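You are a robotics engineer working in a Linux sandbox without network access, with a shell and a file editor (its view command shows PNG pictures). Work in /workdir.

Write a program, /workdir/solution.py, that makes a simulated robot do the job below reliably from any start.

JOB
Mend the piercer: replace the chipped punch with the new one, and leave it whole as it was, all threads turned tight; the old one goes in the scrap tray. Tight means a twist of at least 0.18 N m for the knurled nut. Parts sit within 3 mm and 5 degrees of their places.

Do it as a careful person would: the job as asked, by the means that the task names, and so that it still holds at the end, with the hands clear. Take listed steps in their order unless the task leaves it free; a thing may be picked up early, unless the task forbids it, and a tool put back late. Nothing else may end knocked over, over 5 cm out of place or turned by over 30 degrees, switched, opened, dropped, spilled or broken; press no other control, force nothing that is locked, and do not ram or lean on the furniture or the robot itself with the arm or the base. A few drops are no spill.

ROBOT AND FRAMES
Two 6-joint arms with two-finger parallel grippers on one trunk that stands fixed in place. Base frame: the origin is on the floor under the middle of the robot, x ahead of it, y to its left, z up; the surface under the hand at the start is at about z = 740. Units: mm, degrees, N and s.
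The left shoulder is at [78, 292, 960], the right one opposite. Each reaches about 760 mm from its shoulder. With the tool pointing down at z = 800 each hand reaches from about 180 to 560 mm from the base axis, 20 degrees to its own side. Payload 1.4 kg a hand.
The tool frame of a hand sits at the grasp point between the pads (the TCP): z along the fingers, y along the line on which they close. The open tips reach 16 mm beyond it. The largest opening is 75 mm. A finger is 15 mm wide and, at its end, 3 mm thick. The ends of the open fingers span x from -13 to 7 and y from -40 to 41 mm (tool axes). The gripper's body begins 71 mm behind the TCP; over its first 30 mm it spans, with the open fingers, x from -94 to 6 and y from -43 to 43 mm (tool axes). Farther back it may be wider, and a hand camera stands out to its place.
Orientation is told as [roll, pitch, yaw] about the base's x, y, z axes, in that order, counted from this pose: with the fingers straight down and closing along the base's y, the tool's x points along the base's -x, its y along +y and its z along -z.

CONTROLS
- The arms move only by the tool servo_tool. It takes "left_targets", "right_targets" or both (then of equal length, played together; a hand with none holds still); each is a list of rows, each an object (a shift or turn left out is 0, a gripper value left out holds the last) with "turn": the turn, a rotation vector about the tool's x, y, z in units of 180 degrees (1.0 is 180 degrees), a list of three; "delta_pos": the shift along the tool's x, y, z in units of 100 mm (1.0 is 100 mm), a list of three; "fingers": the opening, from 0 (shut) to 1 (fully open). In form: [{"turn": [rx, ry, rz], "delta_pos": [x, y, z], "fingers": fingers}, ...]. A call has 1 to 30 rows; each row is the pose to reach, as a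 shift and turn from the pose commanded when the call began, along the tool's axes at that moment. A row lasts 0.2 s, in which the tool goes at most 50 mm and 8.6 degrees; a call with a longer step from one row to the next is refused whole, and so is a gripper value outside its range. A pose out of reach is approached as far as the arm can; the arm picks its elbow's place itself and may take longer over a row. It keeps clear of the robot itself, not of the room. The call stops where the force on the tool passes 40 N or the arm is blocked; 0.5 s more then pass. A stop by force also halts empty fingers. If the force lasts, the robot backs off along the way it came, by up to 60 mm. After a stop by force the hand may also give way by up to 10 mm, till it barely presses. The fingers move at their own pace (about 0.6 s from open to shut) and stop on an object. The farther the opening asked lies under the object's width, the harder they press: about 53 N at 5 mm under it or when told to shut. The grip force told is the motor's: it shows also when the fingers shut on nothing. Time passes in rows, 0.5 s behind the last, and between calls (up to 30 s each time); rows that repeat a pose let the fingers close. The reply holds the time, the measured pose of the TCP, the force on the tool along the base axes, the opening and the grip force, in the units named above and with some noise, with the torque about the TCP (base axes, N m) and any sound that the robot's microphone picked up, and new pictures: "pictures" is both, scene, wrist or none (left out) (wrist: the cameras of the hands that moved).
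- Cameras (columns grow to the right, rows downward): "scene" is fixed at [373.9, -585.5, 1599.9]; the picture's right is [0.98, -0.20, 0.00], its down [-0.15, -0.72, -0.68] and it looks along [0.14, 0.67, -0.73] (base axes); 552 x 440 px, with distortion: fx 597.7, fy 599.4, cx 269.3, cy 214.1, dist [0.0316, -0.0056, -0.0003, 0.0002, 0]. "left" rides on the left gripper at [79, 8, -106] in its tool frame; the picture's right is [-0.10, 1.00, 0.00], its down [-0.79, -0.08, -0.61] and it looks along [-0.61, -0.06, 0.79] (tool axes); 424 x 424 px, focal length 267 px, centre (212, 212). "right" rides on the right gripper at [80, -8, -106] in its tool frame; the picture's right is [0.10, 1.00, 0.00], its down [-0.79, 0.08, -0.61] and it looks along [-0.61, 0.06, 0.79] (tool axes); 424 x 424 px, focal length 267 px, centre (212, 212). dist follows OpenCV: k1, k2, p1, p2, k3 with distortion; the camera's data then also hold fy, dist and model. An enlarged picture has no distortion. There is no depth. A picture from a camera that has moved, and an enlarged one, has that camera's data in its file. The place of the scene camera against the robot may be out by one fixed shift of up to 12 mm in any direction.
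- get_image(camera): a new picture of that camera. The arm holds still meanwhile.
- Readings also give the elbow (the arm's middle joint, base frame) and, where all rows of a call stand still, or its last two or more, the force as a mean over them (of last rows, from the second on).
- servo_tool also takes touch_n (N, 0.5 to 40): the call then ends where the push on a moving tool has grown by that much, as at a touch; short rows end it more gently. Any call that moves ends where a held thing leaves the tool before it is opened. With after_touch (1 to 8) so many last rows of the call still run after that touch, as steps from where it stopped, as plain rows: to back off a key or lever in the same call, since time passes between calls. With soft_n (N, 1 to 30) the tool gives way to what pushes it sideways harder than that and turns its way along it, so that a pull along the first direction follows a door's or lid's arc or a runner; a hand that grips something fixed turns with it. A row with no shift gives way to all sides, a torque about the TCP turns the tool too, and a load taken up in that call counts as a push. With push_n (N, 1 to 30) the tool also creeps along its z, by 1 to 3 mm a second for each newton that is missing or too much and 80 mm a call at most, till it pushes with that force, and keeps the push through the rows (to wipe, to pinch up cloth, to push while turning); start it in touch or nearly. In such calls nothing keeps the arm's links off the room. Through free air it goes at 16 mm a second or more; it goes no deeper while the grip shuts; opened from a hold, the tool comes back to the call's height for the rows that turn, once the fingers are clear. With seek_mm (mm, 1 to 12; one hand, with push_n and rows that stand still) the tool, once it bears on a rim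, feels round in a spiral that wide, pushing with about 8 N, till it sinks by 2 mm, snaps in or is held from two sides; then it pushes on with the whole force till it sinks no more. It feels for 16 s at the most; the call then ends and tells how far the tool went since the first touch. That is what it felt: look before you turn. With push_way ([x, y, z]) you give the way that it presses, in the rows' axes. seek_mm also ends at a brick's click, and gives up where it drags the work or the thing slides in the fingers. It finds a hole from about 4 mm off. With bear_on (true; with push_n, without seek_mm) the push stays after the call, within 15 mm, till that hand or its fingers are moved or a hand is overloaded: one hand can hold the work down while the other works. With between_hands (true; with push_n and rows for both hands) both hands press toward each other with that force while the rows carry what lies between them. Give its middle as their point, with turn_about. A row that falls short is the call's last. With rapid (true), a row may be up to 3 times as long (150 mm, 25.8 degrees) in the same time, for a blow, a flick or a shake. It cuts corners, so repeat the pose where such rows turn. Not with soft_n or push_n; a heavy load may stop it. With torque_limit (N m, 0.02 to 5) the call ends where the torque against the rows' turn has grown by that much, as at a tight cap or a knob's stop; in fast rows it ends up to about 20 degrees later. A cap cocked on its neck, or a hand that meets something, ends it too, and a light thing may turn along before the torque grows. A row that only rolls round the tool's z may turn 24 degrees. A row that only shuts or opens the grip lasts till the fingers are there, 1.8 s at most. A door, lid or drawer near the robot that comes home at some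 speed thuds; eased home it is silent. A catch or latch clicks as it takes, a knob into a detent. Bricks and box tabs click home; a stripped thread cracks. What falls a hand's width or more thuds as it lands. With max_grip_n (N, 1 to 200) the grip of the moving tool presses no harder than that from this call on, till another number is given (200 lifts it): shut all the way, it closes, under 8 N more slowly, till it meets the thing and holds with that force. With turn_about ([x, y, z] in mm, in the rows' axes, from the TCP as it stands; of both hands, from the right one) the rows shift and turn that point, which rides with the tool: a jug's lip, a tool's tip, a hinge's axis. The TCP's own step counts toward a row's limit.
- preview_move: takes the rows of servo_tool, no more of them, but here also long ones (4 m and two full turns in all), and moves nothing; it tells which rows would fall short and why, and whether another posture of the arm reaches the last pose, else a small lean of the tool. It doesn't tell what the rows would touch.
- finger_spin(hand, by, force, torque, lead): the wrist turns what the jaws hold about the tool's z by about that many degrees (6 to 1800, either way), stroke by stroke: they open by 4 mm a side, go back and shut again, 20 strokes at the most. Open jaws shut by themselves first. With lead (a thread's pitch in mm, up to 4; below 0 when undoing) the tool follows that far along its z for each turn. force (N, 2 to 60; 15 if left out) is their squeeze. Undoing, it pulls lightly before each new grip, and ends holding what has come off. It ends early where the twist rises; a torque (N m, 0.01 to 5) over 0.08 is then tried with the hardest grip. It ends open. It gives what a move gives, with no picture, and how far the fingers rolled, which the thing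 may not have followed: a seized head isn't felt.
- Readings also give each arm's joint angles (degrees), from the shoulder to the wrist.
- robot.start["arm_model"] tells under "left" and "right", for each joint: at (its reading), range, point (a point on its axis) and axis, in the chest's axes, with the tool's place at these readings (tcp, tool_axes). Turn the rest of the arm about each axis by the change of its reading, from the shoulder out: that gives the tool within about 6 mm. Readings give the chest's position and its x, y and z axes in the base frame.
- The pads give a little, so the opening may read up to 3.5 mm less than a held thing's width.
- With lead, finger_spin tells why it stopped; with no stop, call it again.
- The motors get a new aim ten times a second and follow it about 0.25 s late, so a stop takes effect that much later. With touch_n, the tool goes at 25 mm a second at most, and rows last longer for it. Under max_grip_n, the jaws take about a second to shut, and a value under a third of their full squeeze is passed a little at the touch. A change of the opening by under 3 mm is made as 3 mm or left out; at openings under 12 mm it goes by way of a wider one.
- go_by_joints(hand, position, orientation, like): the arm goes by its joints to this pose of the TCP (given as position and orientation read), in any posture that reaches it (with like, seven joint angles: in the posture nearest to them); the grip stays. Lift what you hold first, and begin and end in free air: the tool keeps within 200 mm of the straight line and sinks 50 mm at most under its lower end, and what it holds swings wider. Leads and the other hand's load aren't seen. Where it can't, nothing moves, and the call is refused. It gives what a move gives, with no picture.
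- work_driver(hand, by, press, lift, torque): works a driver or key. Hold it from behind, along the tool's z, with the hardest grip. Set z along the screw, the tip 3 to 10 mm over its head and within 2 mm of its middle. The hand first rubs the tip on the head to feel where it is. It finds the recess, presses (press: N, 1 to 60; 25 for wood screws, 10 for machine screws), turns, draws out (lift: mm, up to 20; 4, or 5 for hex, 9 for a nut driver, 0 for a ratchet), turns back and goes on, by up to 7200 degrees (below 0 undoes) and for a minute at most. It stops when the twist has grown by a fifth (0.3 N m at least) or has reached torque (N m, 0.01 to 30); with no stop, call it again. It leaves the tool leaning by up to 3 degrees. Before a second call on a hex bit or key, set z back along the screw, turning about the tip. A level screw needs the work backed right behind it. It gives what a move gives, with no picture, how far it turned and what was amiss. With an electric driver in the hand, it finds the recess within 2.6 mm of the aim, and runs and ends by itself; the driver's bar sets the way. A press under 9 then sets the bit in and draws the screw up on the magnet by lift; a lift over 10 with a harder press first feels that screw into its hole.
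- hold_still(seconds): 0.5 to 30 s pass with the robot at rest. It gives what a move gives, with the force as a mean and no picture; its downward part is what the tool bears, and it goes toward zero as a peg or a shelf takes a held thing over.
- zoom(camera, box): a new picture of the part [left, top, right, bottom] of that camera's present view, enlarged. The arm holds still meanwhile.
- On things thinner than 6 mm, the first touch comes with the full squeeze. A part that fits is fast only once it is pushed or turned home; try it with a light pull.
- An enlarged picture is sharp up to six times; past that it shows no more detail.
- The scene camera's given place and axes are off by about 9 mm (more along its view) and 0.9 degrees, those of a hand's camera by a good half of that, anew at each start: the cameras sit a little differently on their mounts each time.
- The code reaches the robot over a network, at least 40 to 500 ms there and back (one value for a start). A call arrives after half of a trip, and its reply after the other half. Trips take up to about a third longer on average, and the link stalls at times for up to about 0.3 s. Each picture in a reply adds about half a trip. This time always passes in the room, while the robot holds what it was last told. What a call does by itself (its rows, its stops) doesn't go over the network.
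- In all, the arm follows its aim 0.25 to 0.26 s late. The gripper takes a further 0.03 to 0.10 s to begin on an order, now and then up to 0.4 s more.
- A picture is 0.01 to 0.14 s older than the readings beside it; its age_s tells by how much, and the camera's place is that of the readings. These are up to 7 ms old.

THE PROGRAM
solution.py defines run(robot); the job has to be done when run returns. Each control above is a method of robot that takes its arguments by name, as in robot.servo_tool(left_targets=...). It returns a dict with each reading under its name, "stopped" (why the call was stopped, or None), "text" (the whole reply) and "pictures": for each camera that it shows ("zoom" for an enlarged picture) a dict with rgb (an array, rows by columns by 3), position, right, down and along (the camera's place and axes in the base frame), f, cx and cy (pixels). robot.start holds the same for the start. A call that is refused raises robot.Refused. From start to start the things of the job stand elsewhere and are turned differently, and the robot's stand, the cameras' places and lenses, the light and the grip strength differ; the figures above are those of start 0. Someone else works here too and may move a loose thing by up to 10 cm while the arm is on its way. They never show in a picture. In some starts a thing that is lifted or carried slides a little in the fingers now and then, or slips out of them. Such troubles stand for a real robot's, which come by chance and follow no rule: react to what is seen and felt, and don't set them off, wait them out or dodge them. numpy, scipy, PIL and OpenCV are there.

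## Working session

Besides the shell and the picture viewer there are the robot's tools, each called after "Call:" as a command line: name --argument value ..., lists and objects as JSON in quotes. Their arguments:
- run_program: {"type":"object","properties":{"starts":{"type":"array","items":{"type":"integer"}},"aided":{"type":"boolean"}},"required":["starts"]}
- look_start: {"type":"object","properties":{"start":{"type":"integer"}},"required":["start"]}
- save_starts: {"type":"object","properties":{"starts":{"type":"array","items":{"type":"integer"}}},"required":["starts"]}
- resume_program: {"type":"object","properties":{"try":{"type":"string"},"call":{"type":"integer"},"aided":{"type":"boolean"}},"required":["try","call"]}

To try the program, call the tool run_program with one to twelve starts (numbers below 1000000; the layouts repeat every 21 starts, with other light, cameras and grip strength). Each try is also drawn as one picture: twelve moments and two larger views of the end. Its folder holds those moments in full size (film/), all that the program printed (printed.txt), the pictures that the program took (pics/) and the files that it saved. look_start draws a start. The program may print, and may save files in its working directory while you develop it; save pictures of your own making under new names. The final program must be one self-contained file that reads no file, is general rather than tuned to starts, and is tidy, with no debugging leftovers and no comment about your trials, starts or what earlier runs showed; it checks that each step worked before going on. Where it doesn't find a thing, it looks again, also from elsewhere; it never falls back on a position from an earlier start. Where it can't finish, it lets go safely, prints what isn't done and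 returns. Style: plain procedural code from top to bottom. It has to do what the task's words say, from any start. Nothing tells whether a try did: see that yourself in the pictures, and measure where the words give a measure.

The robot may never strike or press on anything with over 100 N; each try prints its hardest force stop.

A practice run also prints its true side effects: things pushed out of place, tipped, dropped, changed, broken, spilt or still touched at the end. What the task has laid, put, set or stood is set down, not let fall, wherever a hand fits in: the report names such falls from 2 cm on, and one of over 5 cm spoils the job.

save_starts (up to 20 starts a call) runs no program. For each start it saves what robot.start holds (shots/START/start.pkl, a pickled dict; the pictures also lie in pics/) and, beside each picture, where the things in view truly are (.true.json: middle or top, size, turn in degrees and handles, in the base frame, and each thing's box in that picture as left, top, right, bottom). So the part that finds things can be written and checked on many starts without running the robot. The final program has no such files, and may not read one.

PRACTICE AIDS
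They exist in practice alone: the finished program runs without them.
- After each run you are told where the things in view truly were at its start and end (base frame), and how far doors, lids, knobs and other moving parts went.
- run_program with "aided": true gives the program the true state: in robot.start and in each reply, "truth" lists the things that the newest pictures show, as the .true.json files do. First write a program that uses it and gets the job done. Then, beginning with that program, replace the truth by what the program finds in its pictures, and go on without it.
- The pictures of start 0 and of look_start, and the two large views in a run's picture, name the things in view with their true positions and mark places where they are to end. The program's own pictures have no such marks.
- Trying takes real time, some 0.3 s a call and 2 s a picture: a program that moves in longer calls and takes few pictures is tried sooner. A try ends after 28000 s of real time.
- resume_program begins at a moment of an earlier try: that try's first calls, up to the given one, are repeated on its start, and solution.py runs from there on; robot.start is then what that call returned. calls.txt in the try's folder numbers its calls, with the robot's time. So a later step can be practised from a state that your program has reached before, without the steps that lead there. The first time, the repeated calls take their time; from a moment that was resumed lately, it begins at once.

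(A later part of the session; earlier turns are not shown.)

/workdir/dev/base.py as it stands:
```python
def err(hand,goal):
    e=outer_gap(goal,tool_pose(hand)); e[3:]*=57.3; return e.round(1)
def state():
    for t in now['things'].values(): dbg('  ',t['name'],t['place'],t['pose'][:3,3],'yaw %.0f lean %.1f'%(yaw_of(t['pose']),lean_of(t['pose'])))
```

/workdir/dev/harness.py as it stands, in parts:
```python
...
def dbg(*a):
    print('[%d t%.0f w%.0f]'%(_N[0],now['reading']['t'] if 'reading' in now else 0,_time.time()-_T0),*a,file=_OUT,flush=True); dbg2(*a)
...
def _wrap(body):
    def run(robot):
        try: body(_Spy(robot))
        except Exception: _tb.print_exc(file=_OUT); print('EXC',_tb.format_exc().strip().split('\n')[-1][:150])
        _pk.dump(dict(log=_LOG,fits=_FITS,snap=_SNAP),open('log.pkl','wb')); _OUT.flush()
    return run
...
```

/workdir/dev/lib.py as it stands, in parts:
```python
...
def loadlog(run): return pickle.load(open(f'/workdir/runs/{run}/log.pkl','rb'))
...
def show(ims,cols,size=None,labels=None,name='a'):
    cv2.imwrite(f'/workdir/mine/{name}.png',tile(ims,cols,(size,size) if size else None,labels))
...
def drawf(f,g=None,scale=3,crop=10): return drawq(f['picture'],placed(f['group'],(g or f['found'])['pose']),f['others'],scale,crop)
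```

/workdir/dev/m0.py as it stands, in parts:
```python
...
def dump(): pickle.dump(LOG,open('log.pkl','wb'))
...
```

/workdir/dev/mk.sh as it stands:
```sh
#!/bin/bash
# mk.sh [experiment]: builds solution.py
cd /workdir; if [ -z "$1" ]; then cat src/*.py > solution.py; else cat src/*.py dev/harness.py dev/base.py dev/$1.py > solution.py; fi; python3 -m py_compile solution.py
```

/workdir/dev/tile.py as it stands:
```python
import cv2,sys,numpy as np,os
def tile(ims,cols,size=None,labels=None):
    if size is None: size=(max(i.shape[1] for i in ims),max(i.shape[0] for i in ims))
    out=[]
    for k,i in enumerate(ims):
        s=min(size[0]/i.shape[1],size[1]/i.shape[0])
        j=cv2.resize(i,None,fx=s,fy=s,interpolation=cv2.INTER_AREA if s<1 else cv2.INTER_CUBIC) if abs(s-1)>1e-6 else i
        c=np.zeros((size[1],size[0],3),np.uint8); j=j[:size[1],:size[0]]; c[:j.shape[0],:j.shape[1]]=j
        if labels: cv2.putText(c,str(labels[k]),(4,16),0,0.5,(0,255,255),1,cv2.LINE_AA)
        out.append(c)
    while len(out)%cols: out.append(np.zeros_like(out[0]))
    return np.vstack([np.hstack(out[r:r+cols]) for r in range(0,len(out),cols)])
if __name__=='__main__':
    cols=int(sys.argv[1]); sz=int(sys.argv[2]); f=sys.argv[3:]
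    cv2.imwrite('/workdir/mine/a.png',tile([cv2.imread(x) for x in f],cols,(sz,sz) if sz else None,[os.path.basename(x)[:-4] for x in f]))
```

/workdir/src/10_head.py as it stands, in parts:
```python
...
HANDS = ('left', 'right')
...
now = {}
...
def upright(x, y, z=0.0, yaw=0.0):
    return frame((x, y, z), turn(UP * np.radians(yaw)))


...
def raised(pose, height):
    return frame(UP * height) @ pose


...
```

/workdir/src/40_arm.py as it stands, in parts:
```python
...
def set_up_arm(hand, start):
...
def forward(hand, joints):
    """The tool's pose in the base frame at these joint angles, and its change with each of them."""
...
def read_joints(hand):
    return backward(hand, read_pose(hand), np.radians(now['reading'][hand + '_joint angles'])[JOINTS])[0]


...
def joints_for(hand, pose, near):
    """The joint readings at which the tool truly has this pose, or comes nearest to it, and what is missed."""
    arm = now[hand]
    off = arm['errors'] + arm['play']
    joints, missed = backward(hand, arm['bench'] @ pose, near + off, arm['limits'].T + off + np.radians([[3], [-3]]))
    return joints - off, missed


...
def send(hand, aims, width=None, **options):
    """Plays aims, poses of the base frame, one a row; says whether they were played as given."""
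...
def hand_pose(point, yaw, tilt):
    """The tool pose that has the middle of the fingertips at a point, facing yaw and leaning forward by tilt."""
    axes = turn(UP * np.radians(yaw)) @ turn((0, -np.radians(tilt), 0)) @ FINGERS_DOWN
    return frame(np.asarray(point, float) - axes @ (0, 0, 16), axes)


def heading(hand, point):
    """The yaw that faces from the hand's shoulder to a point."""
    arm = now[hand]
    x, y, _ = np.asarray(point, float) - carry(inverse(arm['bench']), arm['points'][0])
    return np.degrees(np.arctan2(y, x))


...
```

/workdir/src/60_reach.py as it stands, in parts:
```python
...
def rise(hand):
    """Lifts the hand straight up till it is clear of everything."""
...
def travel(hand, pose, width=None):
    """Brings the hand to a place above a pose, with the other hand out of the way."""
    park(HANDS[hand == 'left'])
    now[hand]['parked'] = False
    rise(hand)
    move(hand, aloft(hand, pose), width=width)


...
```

```bash
cd /workdir
grep -E "gauge|STOPPED" runs/019_start19/all.txt | cut -c1-70 | tr '\n' '|' | sed 's/servo_tool stopped//g'; echo; grep -E "gauge" runs/019_start2/all.txt | cut -d' ' -f3- | tr '\n' '|'
```

```text
[42] gauge 29.0 0.53 [ 0.96 -2.23  1.71]|[48] gauge 29.15 0.53 [-0.29  0.14  2.97]|[54] gauge 29.44 0.54 [ 2.22 -1.22  2.08]|[60] gauge 29.79 0.53 [ 0.67 -0.6   2.17]|[66] gauge 30.15 0.48 [-0.06  1.26 -2.05]|[72] gauge 30.46 0.55 [ 0.51 -0.87  1.8 ]|[78] gauge 30.75 0.55 [-0.58  0.65 -0.45]|[84] gauge 31.08 0.57 [ 2.15 -0.54  2.84]|[90] gauge 31.43 0.53 [ 3.12 -2.4   4.25]|[96] gauge 31.74 0.57 [2.28 0.17 3.28]|[102] gauge 32.16 0.53 [-4.49  1.7  -4.76]|[108] gauge 32.65 0.5 [ 2.14 -0.35  2.03]|[114] gauge 33.22 0.5 [ 3.33 -2.49  4.79]|[120] gauge 33.95 0.5 [ 2.9  -0.85  4.69]|[126] gauge 34.16 0.57 [-6.11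  2.89 -7.66]|[132] gauge 34.42 0.54 [ 0.49  0.23 -1.91]|[138] gauge 35.1 0.49 [ 0.89 -0.26  1.05]|[144] gauge 35.55 0.54 [ 0.58 -0.48  0.89]|[150] gauge 36.18 0.53 [1.33 0.03 2.9 ]|[156] gauge 36.34 0.52 [ 4.77 -3.    6.94]|[158] STOPPED  in row 12 (left hand): the held thing|[162] gauge 36.43 0.54 [ 5.81 -2.86  7.05]|[164] STOPPED  in row 12 (left hand): the held thing|[168] gauge 36.58 0.54 [0.13 5.64 0.27]|[174] gauge 36.51 0.56 [-0.41 -0.43 -0.83]|[180] gauge 36.55 0.54 [ 4.52 -2.04  3.56]|[182] STOPPED  in row 12 (left hand): the held thing|[186] gauge 36.6 0.54 [-0.59  4.11 -0.06]|[192] gauge 36.66 0.53 [ 1.95 -0.73  3.29]|[198] gauge 36.66 0.55 [-0.79  0.67 -2.2 ]|[204] gauge 36.57 0.51 [-4.48  2.43 -5.07]|[210] gauge 36.62 0.54 [-1.21 -0.09 -3.09]|[216] gauge 36.59 0.56 [0.91 0.02 0.25]|[218] STOPPED  in row 5 (left hand): the held thing |[223] gauge 36.54 0.56 [ 0.25 -1.73 -2.12]|[229] gauge 36.5 0.55 [-3.23  1.   -6.4 ]|[235] gauge 36.58 0.57 [-0.56  0.88 -0.12]|[241] gauge 36.51 0.53 [-3.78  2.73 -5.3 ]|[247] gauge 36.53 0.55 [-2.59  0.42 -4.79]|[249] STOPPED  in row 11 (left hand): the held thing|[253] gauge 36.62 0.53 [ -4.5   -1.36 -12.28]|[259] gauge 36.61 0.53 [-1.08 -0.03 -5.24]|[261] STOPPED  in row 14 (left hand): the held thing|[265] gauge 36.5 0.5 [-1.84 -6.45 -9.13]|[267] STOPPED  in row 3 (left hand): the held thing |[272] gauge 36.47 0.56 [ -4.22  -2.27 -12.25]|[274] STOPPED  in row 16 (left hand): the held thing|[278] gauge 36.35 0.57 [ -0.05  -7.55 -10.24]|
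29.87 0.7 [-0.14  0.9   0.05]|30.07 0.72 [-0.78  0.64  0.19]|30.63 0.64 [ 0.66 -0.45  0.33]|31.16 0.67 [-0.53 -0.37  0.66]|31.59 0.67 [0.02 0.   0.66]|32.06 0.69 [-0.37  0.42 -0.08]|32.62 0.67 [-0.35 -0.12  0.28]|33.16 0.65 [ 0.83 -0.14  1.59]|33.64 0.66 [-0.97 -0.69  1.59]|34.18 0.64 [ 0.61 -0.45  0.45]|34.69 0.67 [ 0.2   0.   -0.28]|35.17 0.65 [-0.29 -0.32  1.56]|35.76 0.63 [0.05 0.2  0.3 ]|36.44 0.62 [ 0.24 -0.36  0.39]|36.75 0.64 [ 0.49  0.78 -0.56]|36.89 0.65 [-0.06  1.34 -0.72]|36.89 0.64 [-0.79 -1.42  0.89]|37.2 0.62 [ 0.95 -0.99  2.33]|30.28 0.64 [-0.32  0.36 -0.17]|30.56 0.62 [ 2.22 -0.6   2.03]|30.87 0.63 [ 2.29 -0.31  2.36]|31.18 0.6 [ 0.8  -0.81  2.93]|31.72 0.62 [2.27 0.1  3.42]|32.09 0.66 [ 0.75 -0.49  0.7 ]|32.3 0.67 [-0.89  0.88 -1.57]|32.71 0.66 [ 0.   -0.27 -0.47]|33.1 0.62 [ 1.19 -1.31  2.49]|33.48 0.63 [-1.38  2.02  0.27]|33.89 0.62 [0.45 0.12 0.83]|34.36 0.64 [ 2.62 -2.05  3.46]|34.71 0.63 [-1.17  1.47 -2.15]|35.23 0.6 [ 0.65 -0.33  1.39]|35.71 0.62 [ 0.15 -0.93  1.8 ]|36.12 0.62 [ 0.23  1.73 -1.3 ]|36.59 0.62 [ 1.95 -2.12  4.67]|36.95 0.63 [-1.71  2.3  -3.37]|37.41 0.61 [-2.42  1.45 -4.61]|
```

```bash
cd /workdir && python3 - <<'E'
exec(open('/workdir/dev/lib.py').read())
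ims=[];lab=[]
for r,name,call in (('019_start0','NEW_PUNCH',373),('019_start0','NEW_PUNCH',411),('019_start18','NEW_PUNCH',325),('019_start0','PLATE',457),('019_start0','PLATE',462),('019_start18','PLATE',381)):
    F=[f for f in loadlog(r)['fits'] if f['name']==name and f['call']<=call]; f=F[-1]
    ims.append(drawf(f,None,2,200)); lab.append('%s %d %.2f %s'%(r,f['call'],f['found']['score'],f['picture']['rgb'].shape))
show(ims,3,500,lab)
E
```

```text
(no output)
```

View /workdir/mine/a.png

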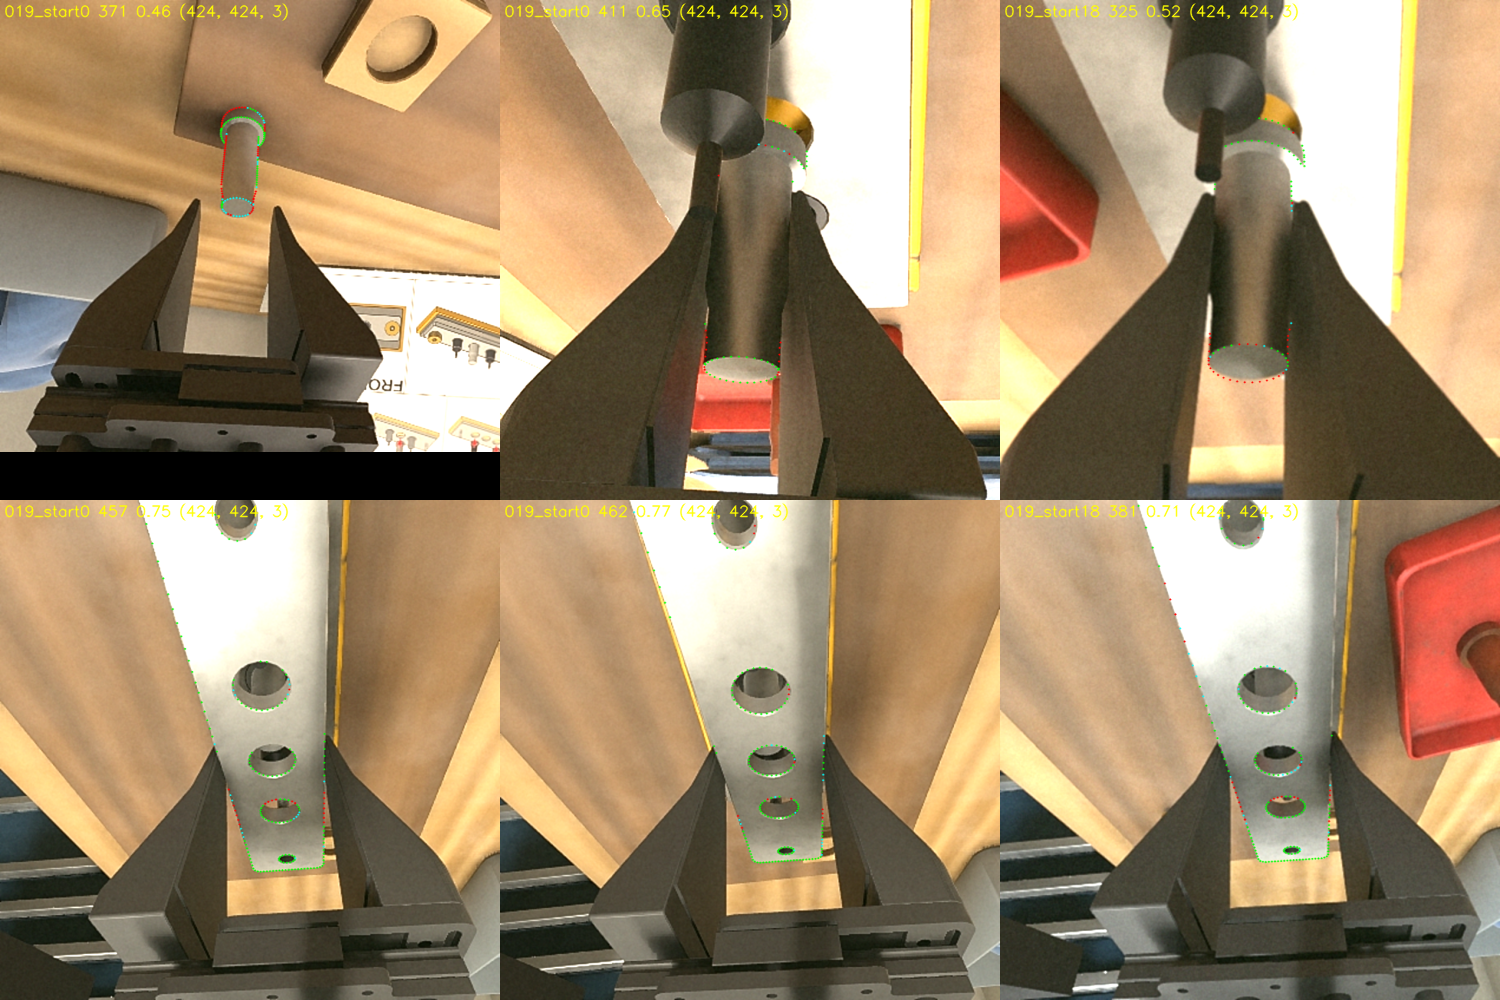

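```bash
cd /workdir
cat > dev/e13.py <<'E'
def body(robot):
    now.update(robot=robot, reading=robot.start, things={})
    for hand in HANDS:
        set_up_arm(hand, robot.start); now[hand].update(bench=upright(500,0,752),parked=False)
    rng=np.random.default_rng(1); R=[]
    S=np.array([1,1,1,-1,1,1.])
    for hand,pt,tilt,dy in (('left',(0,40,150),15,-45),('right',(20,40,150),28,20)):
        travel(hand,hand_pose(pt,heading(hand,pt)+dy,tilt))
        q0=read_joints(hand); dbg(hand,np.degrees(q0))
        band=np.array([0.5,1.3,0.7,0.7,0.7,0.7])
        D={}
        for r in (0.3,0.6,1.0,1.6):
            n=int(np.ceil(max(4.2,3*r)/r)); D['ramp%.1f'%r]=[-n*r*S*0.5,-n*r*S,-n*r*S]+[-(n-k)*r*S for k in range(1,n+1)]
        D['jump2']=[-2.2*S,-4.4*S,-4.4*S,-2.2*S,0*S]
        D['dith1']=[band*S*a*(-1)**k for k,a in enumerate(np.linspace(3,0,14))]
        D['dith2']=[band*S*a*(-1)**(k//2) for k,a in enumerate(np.linspace(2.4,0,20))]
        D['ramp+back']=[-2.1*S,-4.2*S,-4.2*S]+[-4.2*S*(1-k/4) for k in range(1,5)]+[-band*S]
        for name,path in D.items():
            for k in range(7):
                goal=q0+np.radians(rng.uniform(-0.5,0.5,6))
                send(hand,[forward(hand,goal+np.radians(p))[0] for p in path])
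                q=read_joints(hand); r=now['reading']; last=goal+np.radians(path[-1])
                R.append((hand,name,goal,q,forward(hand,q)[1],np.r_[r[hand+'_force'],r[hand+'_wrist_torque']],last))
    _pk.dump(R,open('R.pkl','wb'))
run=_wrap(body)
E
dev/mk.sh e13
```

```text
(no output)
```

Call:
run_program --starts '[0,2,19]'

```text
start 0: the program ran to its end; ended at 415 s after 118 calls; force stops 0; side effects: none; picture: runs/020_start0/film.png
truly, at the start (base frame, mm): thin punch middle [501.0, 106.0, 792.0], turned -90.0 degrees; thin punch middle [501.0, 34.0, 792.0], turned -90.0 degrees; new punch middle [608.0, -174.0, 780.0], turned -130.0 degrees; retainer plate middle [501.0, 70.0, 777.0], turned -90.0 degrees; knurled nut middle [501.0, 154.0, 790.0], turned -90.0 degrees; knurled nut middle [501.0, -14.0, 790.0], turned -90.0 degrees; chipped punch middle [501.0, 70.0, 792.0], turned -90.0 degrees; scrap tray top [531.0, 275.0, 756.0], turned 90.0 degrees; repair board middle [481.0, 70.0, 746.0], turned -90.0 degrees; punch holder middle [501.0, 70.0, 775.0], turned -90.0 degrees; scrap tray middle [531.0, 275.0, 764.0], turned -90.0 degrees; punch stand middle [541.0, -130.0, 758.0], turned -90.0 degrees
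truly, at the end (base frame, mm): thin punch middle [501.0, 106.0, 792.0], turned -90.0 degrees; thin punch middle [501.0, 34.0, 792.0], turned -90.0 degrees; new punch middle [608.0, -174.0, 780.0], turned -130.0 degrees; retainer plate middle [501.0, 70.0, 777.0], turned -90.0 degrees; knurled nut middle [501.0, 154.0, 790.0], turned -90.0 degrees; knurled nut middle [501.0, -14.0, 790.0], turned -90.0 degrees; chipped punch middle [501.0, 70.0, 792.0], turned -90.0 degrees; scrap tray top [531.0, 275.0, 756.0], turned 90.0 degrees; punch holder middle [501.0, 70.0, 775.0], turned -90.0 degrees; repair board middle [481.0, 70.0, 746.0], turned -90.0 degrees; punch stand middle [541.0, -130.0, 758.0], turned -90.0 degrees; scrap tray middle [531.0, 275.0, 764.0], turned -90.0 degrees; repair leaflet middle [813.0, 148.0, 873.0], turned -74.0 degrees; folded work shirt middle [490.0, 596.0, 769.0], turned -89.0 degrees; folded work shirt middle [507.0, 601.0, 749.0], turned -91.0 degrees

start 2: the program ran to its end; ended at 394 s after 118 calls; force stops 0; side effects: none; picture: runs/020_start2/film.png
truly, at the start (base frame, mm): thin punch middle [501.0, -44.0, 792.0], turned -90.0 degrees; thin punch middle [501.0, -116.0, 792.0], turned -90.0 degrees; new punch middle [590.0, -308.0, 780.0], turned 93.0 degrees; retainer plate middle [501.0, -80.0, 777.0], turned -90.0 degrees; knurled nut middle [501.0, 4.0, 790.0], turned -90.0 degrees; knurled nut middle [501.0, -164.0, 790.0], turned -90.0 degrees; chipped punch middle [501.0, -80.0, 792.0], turned -90.0 degrees; scrap tray top [531.0, 125.0, 756.0], turned 90.0 degrees; punch holder middle [501.0, -80.0, 775.0], turned -90.0 degrees; repair board middle [481.0, -80.0, 746.0], turned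 -90.0 degrees; punch stand middle [541.0, -280.0, 758.0], turned -90.0 degrees; scrap tray middle [531.0, 125.0, 764.0], turned -90.0 degrees
truly, at the end (base frame, mm): thin punch middle [501.0, -44.0, 792.0], turned -90.0 degrees; thin punch middle [501.0, -116.0, 792.0], turned -90.0 degrees; retainer plate middle [501.0, -80.0, 777.0], turned -90.0 degrees; knurled nut middle [501.0, 4.0, 790.0], turned -90.0 degrees; knurled nut middle [501.0, -164.0, 790.0], turned -90.0 degrees; chipped punch middle [501.0, -80.0, 792.0], turned -90.0 degrees; scrap tray top [531.0, 125.0, 756.0], turned 90.0 degrees; scrap tray middle [531.0, 125.0, 764.0], turned -90.0 degrees; punch holder middle [501.0, -80.0, 775.0], turned -90.0 degrees; repair board middle [481.0, -80.0, 746.0], turned -90.0 degrees; folded work shirt middle [490.0, 446.0, 769.0], turned -89.0 degrees; folded work shirt middle [507.0, 451.0, 749.0], turned -91.0 degrees; repair leaflet middle [820.0, -37.0, 873.0], turned -106.0 degrees; punch stand middle [541.0, -280.0, 758.0], turned -90.0 degrees

start 19: the program ran to its end; ended at 392 s after 118 calls; force stops 0; side effects: none; picture: runs/020_start19/film.png
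truly, at the start (base frame, mm): thin punch middle [551.0, 156.0, 792.0], turned -90.0 degrees; thin punch middle [551.0, 84.0, 792.0], turned -90.0 degrees; new punch middle [553.0, -67.0, 780.0], turned 47.0 degrees; retainer plate middle [551.0, 120.0, 777.0], turned -90.0 degrees; knurled nut middle [551.0, 204.0, 790.0], turned -90.0 degrees; knurled nut middle [551.0, 36.0, 790.0], turned -90.0 degrees; chipped punch middle [551.0, 120.0, 792.0], turned -90.0 degrees; scrap tray top [581.0, 325.0, 756.0], turned 90.0 degrees; repair board middle [531.0, 120.0, 746.0], turned -90.0 degrees; punch holder middle [551.0, 120.0, 775.0], turned -90.0 degrees; punch stand middle [591.0, -80.0, 758.0], turned -90.0 degrees; scrap tray middle [581.0, 325.0, 764.0], turned -90.0 degrees
truly, at the end (base frame, mm): thin punch middle [551.0, 156.0, 792.0], turned -90.0 degrees; thin punch middle [551.0, 84.0, 792.0], turned -90.0 degrees; new punch middle [553.0, -67.0, 780.0], turned 47.0 degrees; retainer plate middle [551.0, 120.0, 777.0], turned -90.0 degrees; knurled nut middle [551.0, 204.0, 790.0], turned -90.0 degrees; knurled nut middle [551.0, 36.0, 790.0], turned -90.0 degrees; chipped punch middle [551.0, 120.0, 792.0], turned -90.0 degrees; scrap tray top [581.0, 325.0, 756.0], turned 90.0 degrees; punch holder middle [551.0, 120.0, 775.0], turned -90.0 degrees; repair board middle [531.0, 120.0, 746.0], turned -90.0 degrees; punch stand middle [591.0, -80.0, 758.0], turned -90.0 degrees; repair leaflet middle [837.0, 135.0, 873.0], turned -81.0 degrees; scrap tray middle [581.0, 325.0, 764.0], turned -90.0 degrees; folded work shirt middle [539.0, 646.0, 769.0], turned -89.0 degrees
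```

```bash
cd /workdir && cat > dev/a13.py <<'E'
import pickle,numpy as np,sys
np.set_printoptions(precision=2,suppress=True,linewidth=220)
runs=sys.argv[1:]
A={r:pickle.load(open(f'/workdir/runs/{r}/R.pkl','rb')) for r in runs}
names=list(dict.fromkeys(x[1] for x in A[runs[0]]))
for n in names:
    sd=[];xyz=[];mean=[]
    for r in runs:
        for h in ('left','right'):
            X=[x for x in A[r] if x[0]==h and x[1]==n]
            if not X: continue
            e=np.array([x[2]-x[3] for x in X]); c=np.array([x[4][:3]@(x[2]-x[3]) for x in X])
            sd.append(np.degrees(e.std(0,ddof=1))); xyz.append(c.std(0,ddof=1)); mean.append(np.degrees(e.mean(0)))
    print('%-10s'%n,'joint sd',np.sqrt(np.mean(np.square(sd),0)),'xyz sd',np.sqrt(np.mean(np.square(xyz),0)),'worst',np.max(xyz,0),'mean',np.mean(mean,0),'+-',np.std(mean,0))
for r in runs:
  for h in ('left','right'):
    X=[x for x in A[r] if x[0]==h]
    tau=np.array([x[4].T@(x[5]*[1,1,1,1000,1000,1000])/1000 for x in X]); e=np.array([x[6]-x[3] for x in X])
    f=[np.polyfit(e[:,j],tau[:,j],1) for j in range(6)]
    print(r,h,'k',np.array([a[0] for a in f]).round(1),'off',np.array([a[1] for a in f]),'corr',np.array([np.corrcoef(e[:,j],tau[:,j])[0,1] for j in range(6)]))
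E
python3 dev/a13.py 020_start0 020_start2 020_start19; grep -v agree runs/020_start0/log.txt | head
```

```text
ramp0.3    joint sd [0.07 0.66 1.21 0.65 0.14 0.12] xyz sd [0.91 0.78 4.12] worst [1.4  1.01 6.16] mean [ 0.27  0.77 -1.04  0.42  0.57  0.41] +- [0.03 0.3  0.59 0.27 0.08 0.1 ]
ramp0.6    joint sd [0.08 0.78 1.65 0.79 0.15 0.11] xyz sd [1.32 0.86 3.14] worst [2.04 1.4  3.98] mean [ 0.25  0.72 -0.56  0.28  0.54  0.44] +- [0.02 0.41 0.97 0.46 0.04 0.08]
ramp1.0    joint sd [0.08 1.03 2.18 1.08 0.13 0.14] xyz sd [1.07 0.88 4.56] worst [1.41 1.21 7.17] mean [ 0.24  0.57 -0.28 -0.07  0.56  0.41] +- [0.06 0.32 0.51 0.27 0.07 0.07]
ramp1.6    joint sd [0.14 1.11 2.31 1.06 0.16 0.15] xyz sd [2.48 1.82 3.66] worst [5.42 2.84 4.81] mean [ 0.25  0.88 -0.62  0.37  0.53  0.39] +- [0.05 0.43 0.89 0.22 0.07 0.07]
jump2      joint sd [0.14 1.18 2.37 1.08 0.13 0.17] xyz sd [2.4  1.46 3.43] worst [4.99 2.5  4.81] mean [ 0.21  1.48 -1.41  0.74  0.52  0.4 ] +- [0.07 0.49 0.82 0.29 0.05 0.14]
dith1      joint sd [0.08 0.92 1.72 0.81 0.09 0.12] xyz sd [1.89 1.37 6.19] worst [3.22 2.45 9.07] mean [-0.01 -0.06 -0.08  0.11 -0.02  0.03] +- [0.04 0.38 0.55 0.32 0.05 0.03]
dith2      joint sd [0.09 0.66 1.58 0.73 0.1  0.13] xyz sd [1.4  1.01 4.12] worst [2.28 1.29 5.95] mean [ 0.01 -0.22  0.36 -0.15  0.02  0.  ] +- [0.05 0.41 0.69 0.31 0.03 0.04]
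ramp+back  joint sd [0.09 0.88 2.11 0.95 0.11 0.12] xyz sd [1.84 1.11 4.79] worst [3.66 2.   5.73] mean [ 0.54  1.02  0.81 -0.73  0.89  0.73] +- [0.06 0.3  0.86 0.55 0.05 0.09]
020_start0 left k [ 1.9 -4.7  1.4 -3.2 -2.5 -0.9] off [-0.09 -0.    0.06  0.14  0.03  0.01] corr [ 0.02 -0.29  0.16 -0.15 -0.12 -0.06]
020_start0 right k [-6.  -5.1  2.3 -6.9  1.3 -1.7] off [ 0.02  0.24  0.33  0.34 -0.03  0.01] corr [-0.07 -0.14  0.08 -0.13  0.08 -0.14]
020_start2 left k [32.3 -1.5 -0.1  1.2 -6.2 -0.8] off [-0.1  -0.01  0.11  0.2   0.03  0.01] corr [ 0.3  -0.1  -0.02  0.07 -0.34 -0.07]
020_start2 right k [ 0.4 -0.4 -0.8  1.9 -0.7 -2.5] off [-0.04  0.12  0.19  0.22  0.    0.01] corr [ 0.   -0.01 -0.03  0.03 -0.04 -0.15]
020_start19 left k [-3.3  9.  -4.2 35.2  2.6  3.2] off [-0.07  0.09  0.1  -0.2   0.   -0.01] corr [-0.04  0.39 -0.22  0.51  0.15  0.13]
020_start19 right k [-19.9   7.6  -0.5   0.1   1.2  -1.2] off [ 0.   -0.06  0.    0.02 -0.   -0.01] corr [-0.15  0.22 -0.02  0.    0.07 -0.07]
[4 t9 w5] left [ 30.4   63.38  21.52  84.63  79.47 -44.34]
[62 t215 w121] right [ 34.54  60.84  29.79  63.32  79.95 -19.45]
```

```bash
cd /workdir && python3 - <<'E'
import pickle,numpy as np
np.set_printoptions(precision=2,suppress=True,linewidth=220)
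for r in ('020_start0','020_start2'):
    R=pickle.load(open(f'runs/{r}/R.pkl','rb')); L=[x for x in pickle.load(open(f'runs/{r}/log.pkl','rb'))['log']]
    idx=list(range(4,60))+list(range(62,118))
    for k in (list(range(7,14))+list(range(63,70)) if r.endswith('0') else range(63,70)):
        x=R[k]; rd=np.array(L[idx[k]][2][x[0]+'_joint angles'])[[0,1,3,4,5,6]]
        print(x[0],x[1],'goal',np.degrees(x[2])[1:4],'goal-q',np.degrees(x[2]-x[3])[1:4],'goal-read',(np.degrees(x[2])-rd)[1:4],'xyz',x[4][:3]@(x[2]-x[3]),L[idx[k]][2]['t']-L[idx[k]-1][2]['t'])
E
grep -c TEXT runs/020_start*/log.txt
```

```text
left ramp0.6 goal [63.14 21.86 84.64] goal-q [ 1.37 -2.04  0.86] goal-read [ 0.84 -1.04  0.24] xyz [ 0.57 -0.85 -2.82] 3.0999999999999943
left ramp0.6 goal [63.7  21.71 84.92] goal-q [ 2.4  -4.86  2.38] goal-read [ 2.4  -4.79  2.32] xyz [ 1.62 -1.94  0.7 ] 3.1000000000000014
left ramp0.6 goal [62.96 21.88 84.99] goal-q [-0.87  2.62 -1.22] goal-read [-0.94  2.78 -1.31] xyz [-2.66 -1.33 -3.75] 3.200000000000003
left ramp0.6 goal [62.89 21.67 84.85] goal-q [ 0.71 -1.01  0.52] goal-read [ 0.19  0.17 -0.15] xyz [-0.96 -1.39 -1.69] 3.1000000000000014
left ramp0.6 goal [63.52 21.83 85.09] goal-q [ 2.12 -2.13  0.66] goal-read [ 1.72 -1.37  0.19] xyz [ 1.64 -0.59 -8.64] 3.0999999999999943
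left ramp0.6 goal [63.31 21.61 84.15] goal-q [ 1.85 -4.6   2.08] goal-read [ 1.41 -3.59  1.55] xyz [ 2.3  -2.68  4.31] 3.1000000000000014
left ramp0.6 goal [63.77 21.68 84.37] goal-q [ 0.15  0.05 -0.28] goal-read [-0.13  0.68 -0.63] xyz [-0.08 -1.32 -1.43] 3.200000000000003
right ramp0.6 goal [61.18 29.64 63.76] goal-q [ 0.13  0.18 -0.  ] goal-read [-0.02  0.54 -0.24] xyz [-1.64  0.86 -2.38] 3.200000000000017
right ramp0.6 goal [60.82 29.67 63.43] goal-q [ 0.55 -0.37  0.09] goal-read [ 0.42 -0.03 -0.17] xyz [-1.09  1.95 -3.44] 3.0999999999999943
right ramp0.6 goal [60.98 29.67 63.81] goal-q [ 2.43 -2.53  0.88] goal-read [ 2.58 -2.63  0.91] xyz [  1.54   1.97 -10.25] 3.200000000000017
right ramp0.6 goal [60.81 29.56 63.11] goal-q [ 0.97 -0.99  0.41] goal-read [ 1.11 -1.24  0.51] xyz [-0.    0.89 -4.37] 3.1999999999999886
right ramp0.6 goal [60.62 30.   63.04] goal-q [ 1.37 -1.71  0.8 ] goal-read [ 1.22 -1.4   0.54] xyz [ 0.74  0.63 -4.65] 3.1999999999999886
right ramp0.6 goal [60.69 30.26 62.99] goal-q [ 1.44 -2.86  1.38] goal-read [ 1.39 -2.64  1.19] xyz [1.19 2.03 0.34] 3.1000000000000227
right ramp0.6 goal [60.55 30.28 63.55] goal-q [ 0.73 -0.02  0.11] goal-read [ 0.75 -0.02  0.05] xyz [-0.92 -0.53 -7.1 ] 3.099999999999966
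right ramp0.6 goal [62.37 27.8  64.81] goal-q [ 1.   -0.99  0.35] goal-read [ 1.07 -1.1   0.51] xyz [-0.33  1.55 -4.65] 3.0
right ramp0.6 goal [62.01 27.83 64.48] goal-q [ 1.97 -2.12  0.97] goal-read [ 1.71 -1.67  0.68] xyz [ 0.22  1.33 -8.39] 3.0
right ramp0.6 goal [62.17 27.82 64.85] goal-q [ 0.33 -0.54  0.12] goal-read [ 0.37 -0.68  0.15] xyz [-0.44  1.94 -0.43] 3.0
right ramp0.6 goal [62.   27.71 64.15] goal-q [ 1.18 -1.32  0.55] goal-read [ 1.2  -1.29  0.55] xyz [-0.1   1.39 -4.77] 3.0
right ramp0.6 goal [61.81 28.15 64.08] goal-q [-0.05  0.52 -0.34] goal-read [-0.09  0.55 -0.32] xyz [-0.91  0.8  -2.18] 3.0
right ramp0.6 goal [61.88 28.41 64.03] goal-q [ 0.78 -0.06 -0.26] goal-read [ 1.08 -0.59  0.03] xyz [-0.36  1.4  -6.9 ] 3.0999999999999943
right ramp0.6 goal [61.74 28.43 64.59] goal-q [ 0.95 -1.53  0.72] goal-read [ 0.74 -1.07  0.49] xyz [ 0.04  1.49 -1.64] 2.9000000000000057
runs/020_start0/log.txt:0
runs/020_start19/log.txt:0
runs/020_start2/log.txt:0
```

```bash
cd /workdir && cat > dev/e14.py <<'E'
def body(robot):
    now.update(robot=robot, reading=robot.start, things={})
    for hand in HANDS:
        set_up_arm(hand, robot.start); now[hand].update(bench=upright(500,0,752),parked=False)
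    rng=np.random.default_rng(1); R=[]
    S=np.array([1,1,1,-1,1,1.]); hand='left'
    for tilt in (13,20,35):
        pt=(0,0,70+22); pose=hand_pose(pt,heading(hand,pt)-20,tilt)
        travel(hand,pose); now[hand]['agreed']=False; rise(hand)
        q0=joints_for(hand,pose,read_joints(hand))[0]; dbg(hand,np.degrees(q0))
        side=np.radians([1,0,0,0,1,1.])
        for name in ('j0.3','j0.6','z3','z6','z12'):
            for k in range(7):
                goal=q0+np.radians(rng.uniform(-0.3,0.3,6)); G=forward(hand,goal)[0]
                if name[0]=='j':
                    r=float(name[1:]); n=int(np.ceil(4.2/r)); path=[forward(hand,goal-np.radians(a*r*S))[0] for a in [n/2,n,n]+list(range(n-1,-1,-1))]
                else:
                    r=float(name[1:]); n=int(np.ceil(42/r)); path=[raised(forward(hand,goal-side*min(2.4,0.6*a))[0],a*r) for a in [n/2,n,n]+list(range(n-1,-1,-1))]
                send(hand,path)
                q=read_joints(hand); r=now['reading']
                if k==0: now['reading']=robot.hold_still(seconds=2); dbg(name,'creep',np.degrees(read_joints(hand)-q))
                R.append((hand,name+'_%d'%np.degrees(q0[2]).round(-1),goal,q,forward(hand,q)[1],np.r_[r[hand+'_force'],r[hand+'_wrist_torque']],goal))
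    _pk.dump(R,open('R.pkl','wb'))
run=_wrap(body)
E
dev/mk.sh e14; sed -i '/^for r in runs:/,$d' dev/a13.py
```

```text
(no output)
```

Call:
run_program --starts '[0,19]'

```text
start 0: the program ran to its end; ended at 391 s after 131 calls; force stops 0; side effects: none; picture: runs/021_start0/film.png
truly, at the start (base frame, mm): thin punch middle [501.0, 106.0, 792.0], turned -90.0 degrees; thin punch middle [501.0, 34.0, 792.0], turned -90.0 degrees; new punch middle [608.0, -174.0, 780.0], turned -130.0 degrees; retainer plate middle [501.0, 70.0, 777.0], turned -90.0 degrees; knurled nut middle [501.0, 154.0, 790.0], turned -90.0 degrees; knurled nut middle [501.0, -14.0, 790.0], turned -90.0 degrees; chipped punch middle [501.0, 70.0, 792.0], turned -90.0 degrees; scrap tray top [531.0, 275.0, 756.0], turned 90.0 degrees; repair board middle [481.0, 70.0, 746.0], turned -90.0 degrees; punch holder middle [501.0, 70.0, 775.0], turned -90.0 degrees; scrap tray middle [531.0, 275.0, 764.0], turned -90.0 degrees; punch stand middle [541.0, -130.0, 758.0], turned -90.0 degrees
truly, at the end (base frame, mm): thin punch middle [501.0, 106.0, 792.0], turned -90.0 degrees; thin punch middle [501.0, 34.0, 792.0], turned -90.0 degrees; new punch middle [608.0, -174.0, 780.0], turned -130.0 degrees; retainer plate middle [501.0, 70.0, 777.0], turned -90.0 degrees; knurled nut middle [501.0, 154.0, 790.0], turned -90.0 degrees; knurled nut middle [501.0, -14.0, 790.0], turned -90.0 degrees; chipped punch middle [501.0, 70.0, 792.0], turned -90.0 degrees; scrap tray top [531.0, 275.0, 756.0], turned 90.0 degrees; punch holder middle [501.0, 70.0, 775.0], turned -90.0 degrees; repair board middle [481.0, 70.0, 746.0], turned -90.0 degrees; punch stand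 middle [541.0, -130.0, 758.0], turned -90.0 degrees; scrap tray middle [531.0, 275.0, 764.0], turned -90.0 degrees; repair leaflet middle [813.0, 148.0, 873.0], turned -74.0 degrees

start 19: the program ran to its end; ended at 359 s after 130 calls; force stops 0; side effects: none; picture: runs/021_start19/film.png
truly, at the start (base frame, mm): thin punch middle [551.0, 156.0, 792.0], turned -90.0 degrees; thin punch middle [551.0, 84.0, 792.0], turned -90.0 degrees; new punch middle [553.0, -67.0, 780.0], turned 47.0 degrees; retainer plate middle [551.0, 120.0, 777.0], turned -90.0 degrees; knurled nut middle [551.0, 204.0, 790.0], turned -90.0 degrees; knurled nut middle [551.0, 36.0, 790.0], turned -90.0 degrees; chipped punch middle [551.0, 120.0, 792.0], turned -90.0 degrees; scrap tray top [581.0, 325.0, 756.0], turned 90.0 degrees; repair board middle [531.0, 120.0, 746.0], turned -90.0 degrees; punch holder middle [551.0, 120.0, 775.0], turned -90.0 degrees; punch stand middle [591.0, -80.0, 758.0], turned -90.0 degrees; scrap tray middle [581.0, 325.0, 764.0], turned -90.0 degrees
truly, at the end (base frame, mm): thin punch middle [551.0, 156.0, 792.0], turned -90.0 degrees; thin punch middle [551.0, 84.0, 792.0], turned -90.0 degrees; new punch middle [553.0, -67.0, 780.0], turned 47.0 degrees; retainer plate middle [551.0, 120.0, 777.0], turned -90.0 degrees; knurled nut middle [551.0, 204.0, 790.0], turned -90.0 degrees; knurled nut middle [551.0, 36.0, 790.0], turned -90.0 degrees; chipped punch middle [551.0, 120.0, 792.0], turned -90.0 degrees; punch holder middle [551.0, 120.0, 775.0], turned -90.0 degrees; punch stand middle [591.0, -80.0, 758.0], turned -90.0 degrees; repair board middle [531.0, 120.0, 746.0], turned -90.0 degrees; scrap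 tray middle [581.0, 325.0, 764.0], turned -90.0 degrees; repair leaflet middle [837.0, 135.0, 873.0], turned -81.0 degrees
```

```bash
cd /workdir && python3 dev/a13.py 021_start0 021_start19; grep -v agree runs/021_start0/log.txt | cut -c1-100 | head -20
```

```text
j0.3_20    joint sd [0.05 1.3  2.96 1.5  0.06 0.1 ] xyz sd [1.56 1.24 4.02] worst [1.96 1.29 4.12] mean [ 0.28 -1.6   4.03 -1.99  0.5   0.3 ] +- [0.   3.22 6.78 3.45 0.08 0.07]
j0.6_20    joint sd [0.05 2.8  6.02 2.92 0.14 0.11] xyz sd [2.55 1.42 5.38] worst [2.56 1.49 5.97] mean [ 0.27  0.62 -0.45  0.29  0.52  0.35] +- [0.03 0.72 1.57 0.84 0.03 0.07]
z3_20      joint sd [0.51 1.73 1.94 1.48 0.52 0.46] xyz sd [3.94 3.49 9.7 ] worst [ 5.09  4.21 11.9 ] mean [ 1.69  1.43  0.3  -1.34  1.59  1.75] +- [0.14 0.1  0.63 0.3  0.11 0.16]
z6_20      joint sd [0.21 0.66 0.95 0.49 0.12 0.21] xyz sd [2.45 1.99 4.56] worst [2.68 2.22 4.88] mean [ 2.14  0.87  0.97 -2.54  2.2   2.39] +- [0.02 1.09 2.   0.75 0.1  0.05]
z12_20     joint sd [0.21 0.54 0.81 0.48 0.18 0.16] xyz sd [1.79 1.99 3.63] worst [1.9  2.34 3.99] mean [ 1.88  1.45  0.79 -2.56  2.26  2.  ] +- [0.04 1.23 2.62 0.81 0.05 0.09]
j0.3_50    joint sd [0.07 0.21 0.31 0.18 0.15 0.11] xyz sd [0.61 0.57 1.54] worst [0.69 0.68 1.7 ] mean [ 0.3   1.01 -0.2  -0.08  0.53  0.39] +- [0.01 0.09 0.2  0.11 0.02 0.05]
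j0.6_50    joint sd [0.1  0.29 0.43 0.26 0.13 0.24] xyz sd [0.85 0.76 1.58] worst [0.87 0.79 1.78] mean [ 0.28  0.92  0.03 -0.34  0.57  0.46] +- [0.01 0.02 0.05 0.07 0.06 0.12]
z3_50      joint sd [0.09 0.38 0.49 0.37 0.15 0.09] xyz sd [0.74 0.66 3.48] worst [0.9  0.68 3.86] mean [ 0.26 -0.27  0.23 -0.54  0.58  0.4 ] +- [0.03 0.21 0.04 0.1  0.02 0.01]
z6_50      joint sd [0.07 0.17 0.34 0.26 0.16 0.14] xyz sd [0.83 0.49 2.  ] worst [0.99 0.64 2.  ] mean [ 0.24 -0.47  0.14 -0.51  0.57  0.38] +- [0.03 0.32 0.14 0.11 0.02 0.02]
z12_50     joint sd [0.1  0.23 0.63 0.45 0.17 0.12] xyz sd [0.94 0.8  3.44] worst [1.27 0.83 4.62] mean [ 0.26 -0.84  0.69 -0.86  0.53  0.38] +- [0.04 0.25 0.11 0.07 0.01 0.11]
j0.3_80    joint sd [0.09 0.09 0.21 0.2  0.15 0.14] xyz sd [0.56 0.54 0.98] worst [0.62 0.63 1.  ] mean [ 0.29  0.87  0.25 -0.43  0.57  0.42] +- [0.04 0.06 0.1  0.1  0.14 0.16]
j0.6_80    joint sd [0.09 0.13 0.29 0.26 0.12 0.1 ] xyz sd [0.72 0.66 1.13] worst [0.74 0.81 1.14] mean [ 0.28  0.81  0.4  -0.59  0.52  0.42] +- [0.   0.05 0.   0.05 0.02 0.  ]
z3_80      joint sd [0.1  0.11 0.2  0.25 0.2  0.13] xyz sd [0.73 0.4  0.85] worst [0.73 0.44 0.93] mean [ 0.29  0.85  0.48 -0.66  0.61  0.37] +- [0.01 0.07 0.   0.04 0.   0.08]
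z6_80      joint sd [0.08 0.14 0.25 0.24 0.09 0.09] xyz sd [0.6  0.72 0.8 ] worst [0.75 0.81 1.03] mean [ 0.26  0.84  0.38 -0.58  0.55  0.41] +- [0.04 0.08 0.12 0.06 0.06 0.13]
z12_80     joint sd [0.1  0.21 0.31 0.2  0.19 0.12] xyz sd [0.6  0.77 0.71] worst [0.73 0.94 0.88] mean [ 0.24  0.98  0.33 -0.47  0.49  0.37] +- [0.01 0.04 0.04 0.07 0.01 0.07]
[6 t12 w7] left [ 34.34  72.21  17.    78.01  85.61 -19.45]
[8 t20 w12] j0.3 creep [ 0.03 -0.44  0.95 -0.42  0.04  0.02]
[16 t54 w32] j0.6 creep [ 0.02  0.04  0.09 -0.01 -0.06  0.  ]
[23 t74 w45] TEXT ["left hand out of reach, approached as far as the arm can: row 1 (row 1: the arm 
[24 t78 w46] z3 creep [-0.02  0.43 -0.88  0.45 -0.   -0.02]
[25 t78 w47] TEXT ["left hand out of reach, approached as far as the arm can: row 1 (row 1: the arm 
[26 t79 w48] TEXT ["left hand out of reach, approached as far as the arm can: row 1 (row 1: the arm 
[27 t80 w49] TEXT ["left hand out of reach, approached as far as the arm can: row 1 (row 1: the arm 
[28 t81 w49] TEXT ["left hand out of reach, approached as far as the arm can: row 1 (row 1: the arm 
[29 t82 w50] TEXT ["left hand out of reach, approached as far as the arm can: row 2 (row 2: the arm 
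[30 t84 w51] TEXT ["left hand out of reach, approached as far as the arm can: row 2 (row 2: the arm 
[31 t85 w52] TEXT ["left hand out of reach, approached as far as the arm can: row 1 (row 1: the arm 
[32 t89 w54] z6 creep [-0.01  1.02 -2.07  1.13  0.06  0.08]
[33 t89 w55] TEXT ["left hand out of reach, approached as far as the arm can: row 1 (row 1: the arm 
[34 t90 w55] TEXT ["left hand out of reach, approached as far as the arm can: row 1 (row 1: the arm 
[35 t91 w56] TEXT ["left hand out of reach, approached as far as the arm can: row 1 (row 1: the arm 
[36 t93 w57] TEXT ["left hand out of reach, approached as far as the arm can: row 1 (row 1: the arm 
[37 t94 w58] TEXT ["left hand out of reach, approached as far as the arm can: row 1 (row 1: the arm 
[38 t95 w59] TEXT ["left hand out of reach, approached as far as the arm can: row 1 (row 1: the arm 
[39 t96 w60] TEXT ["left hand out of reach, approached as far as the arm can: row 1 (row 1: the arm 
```

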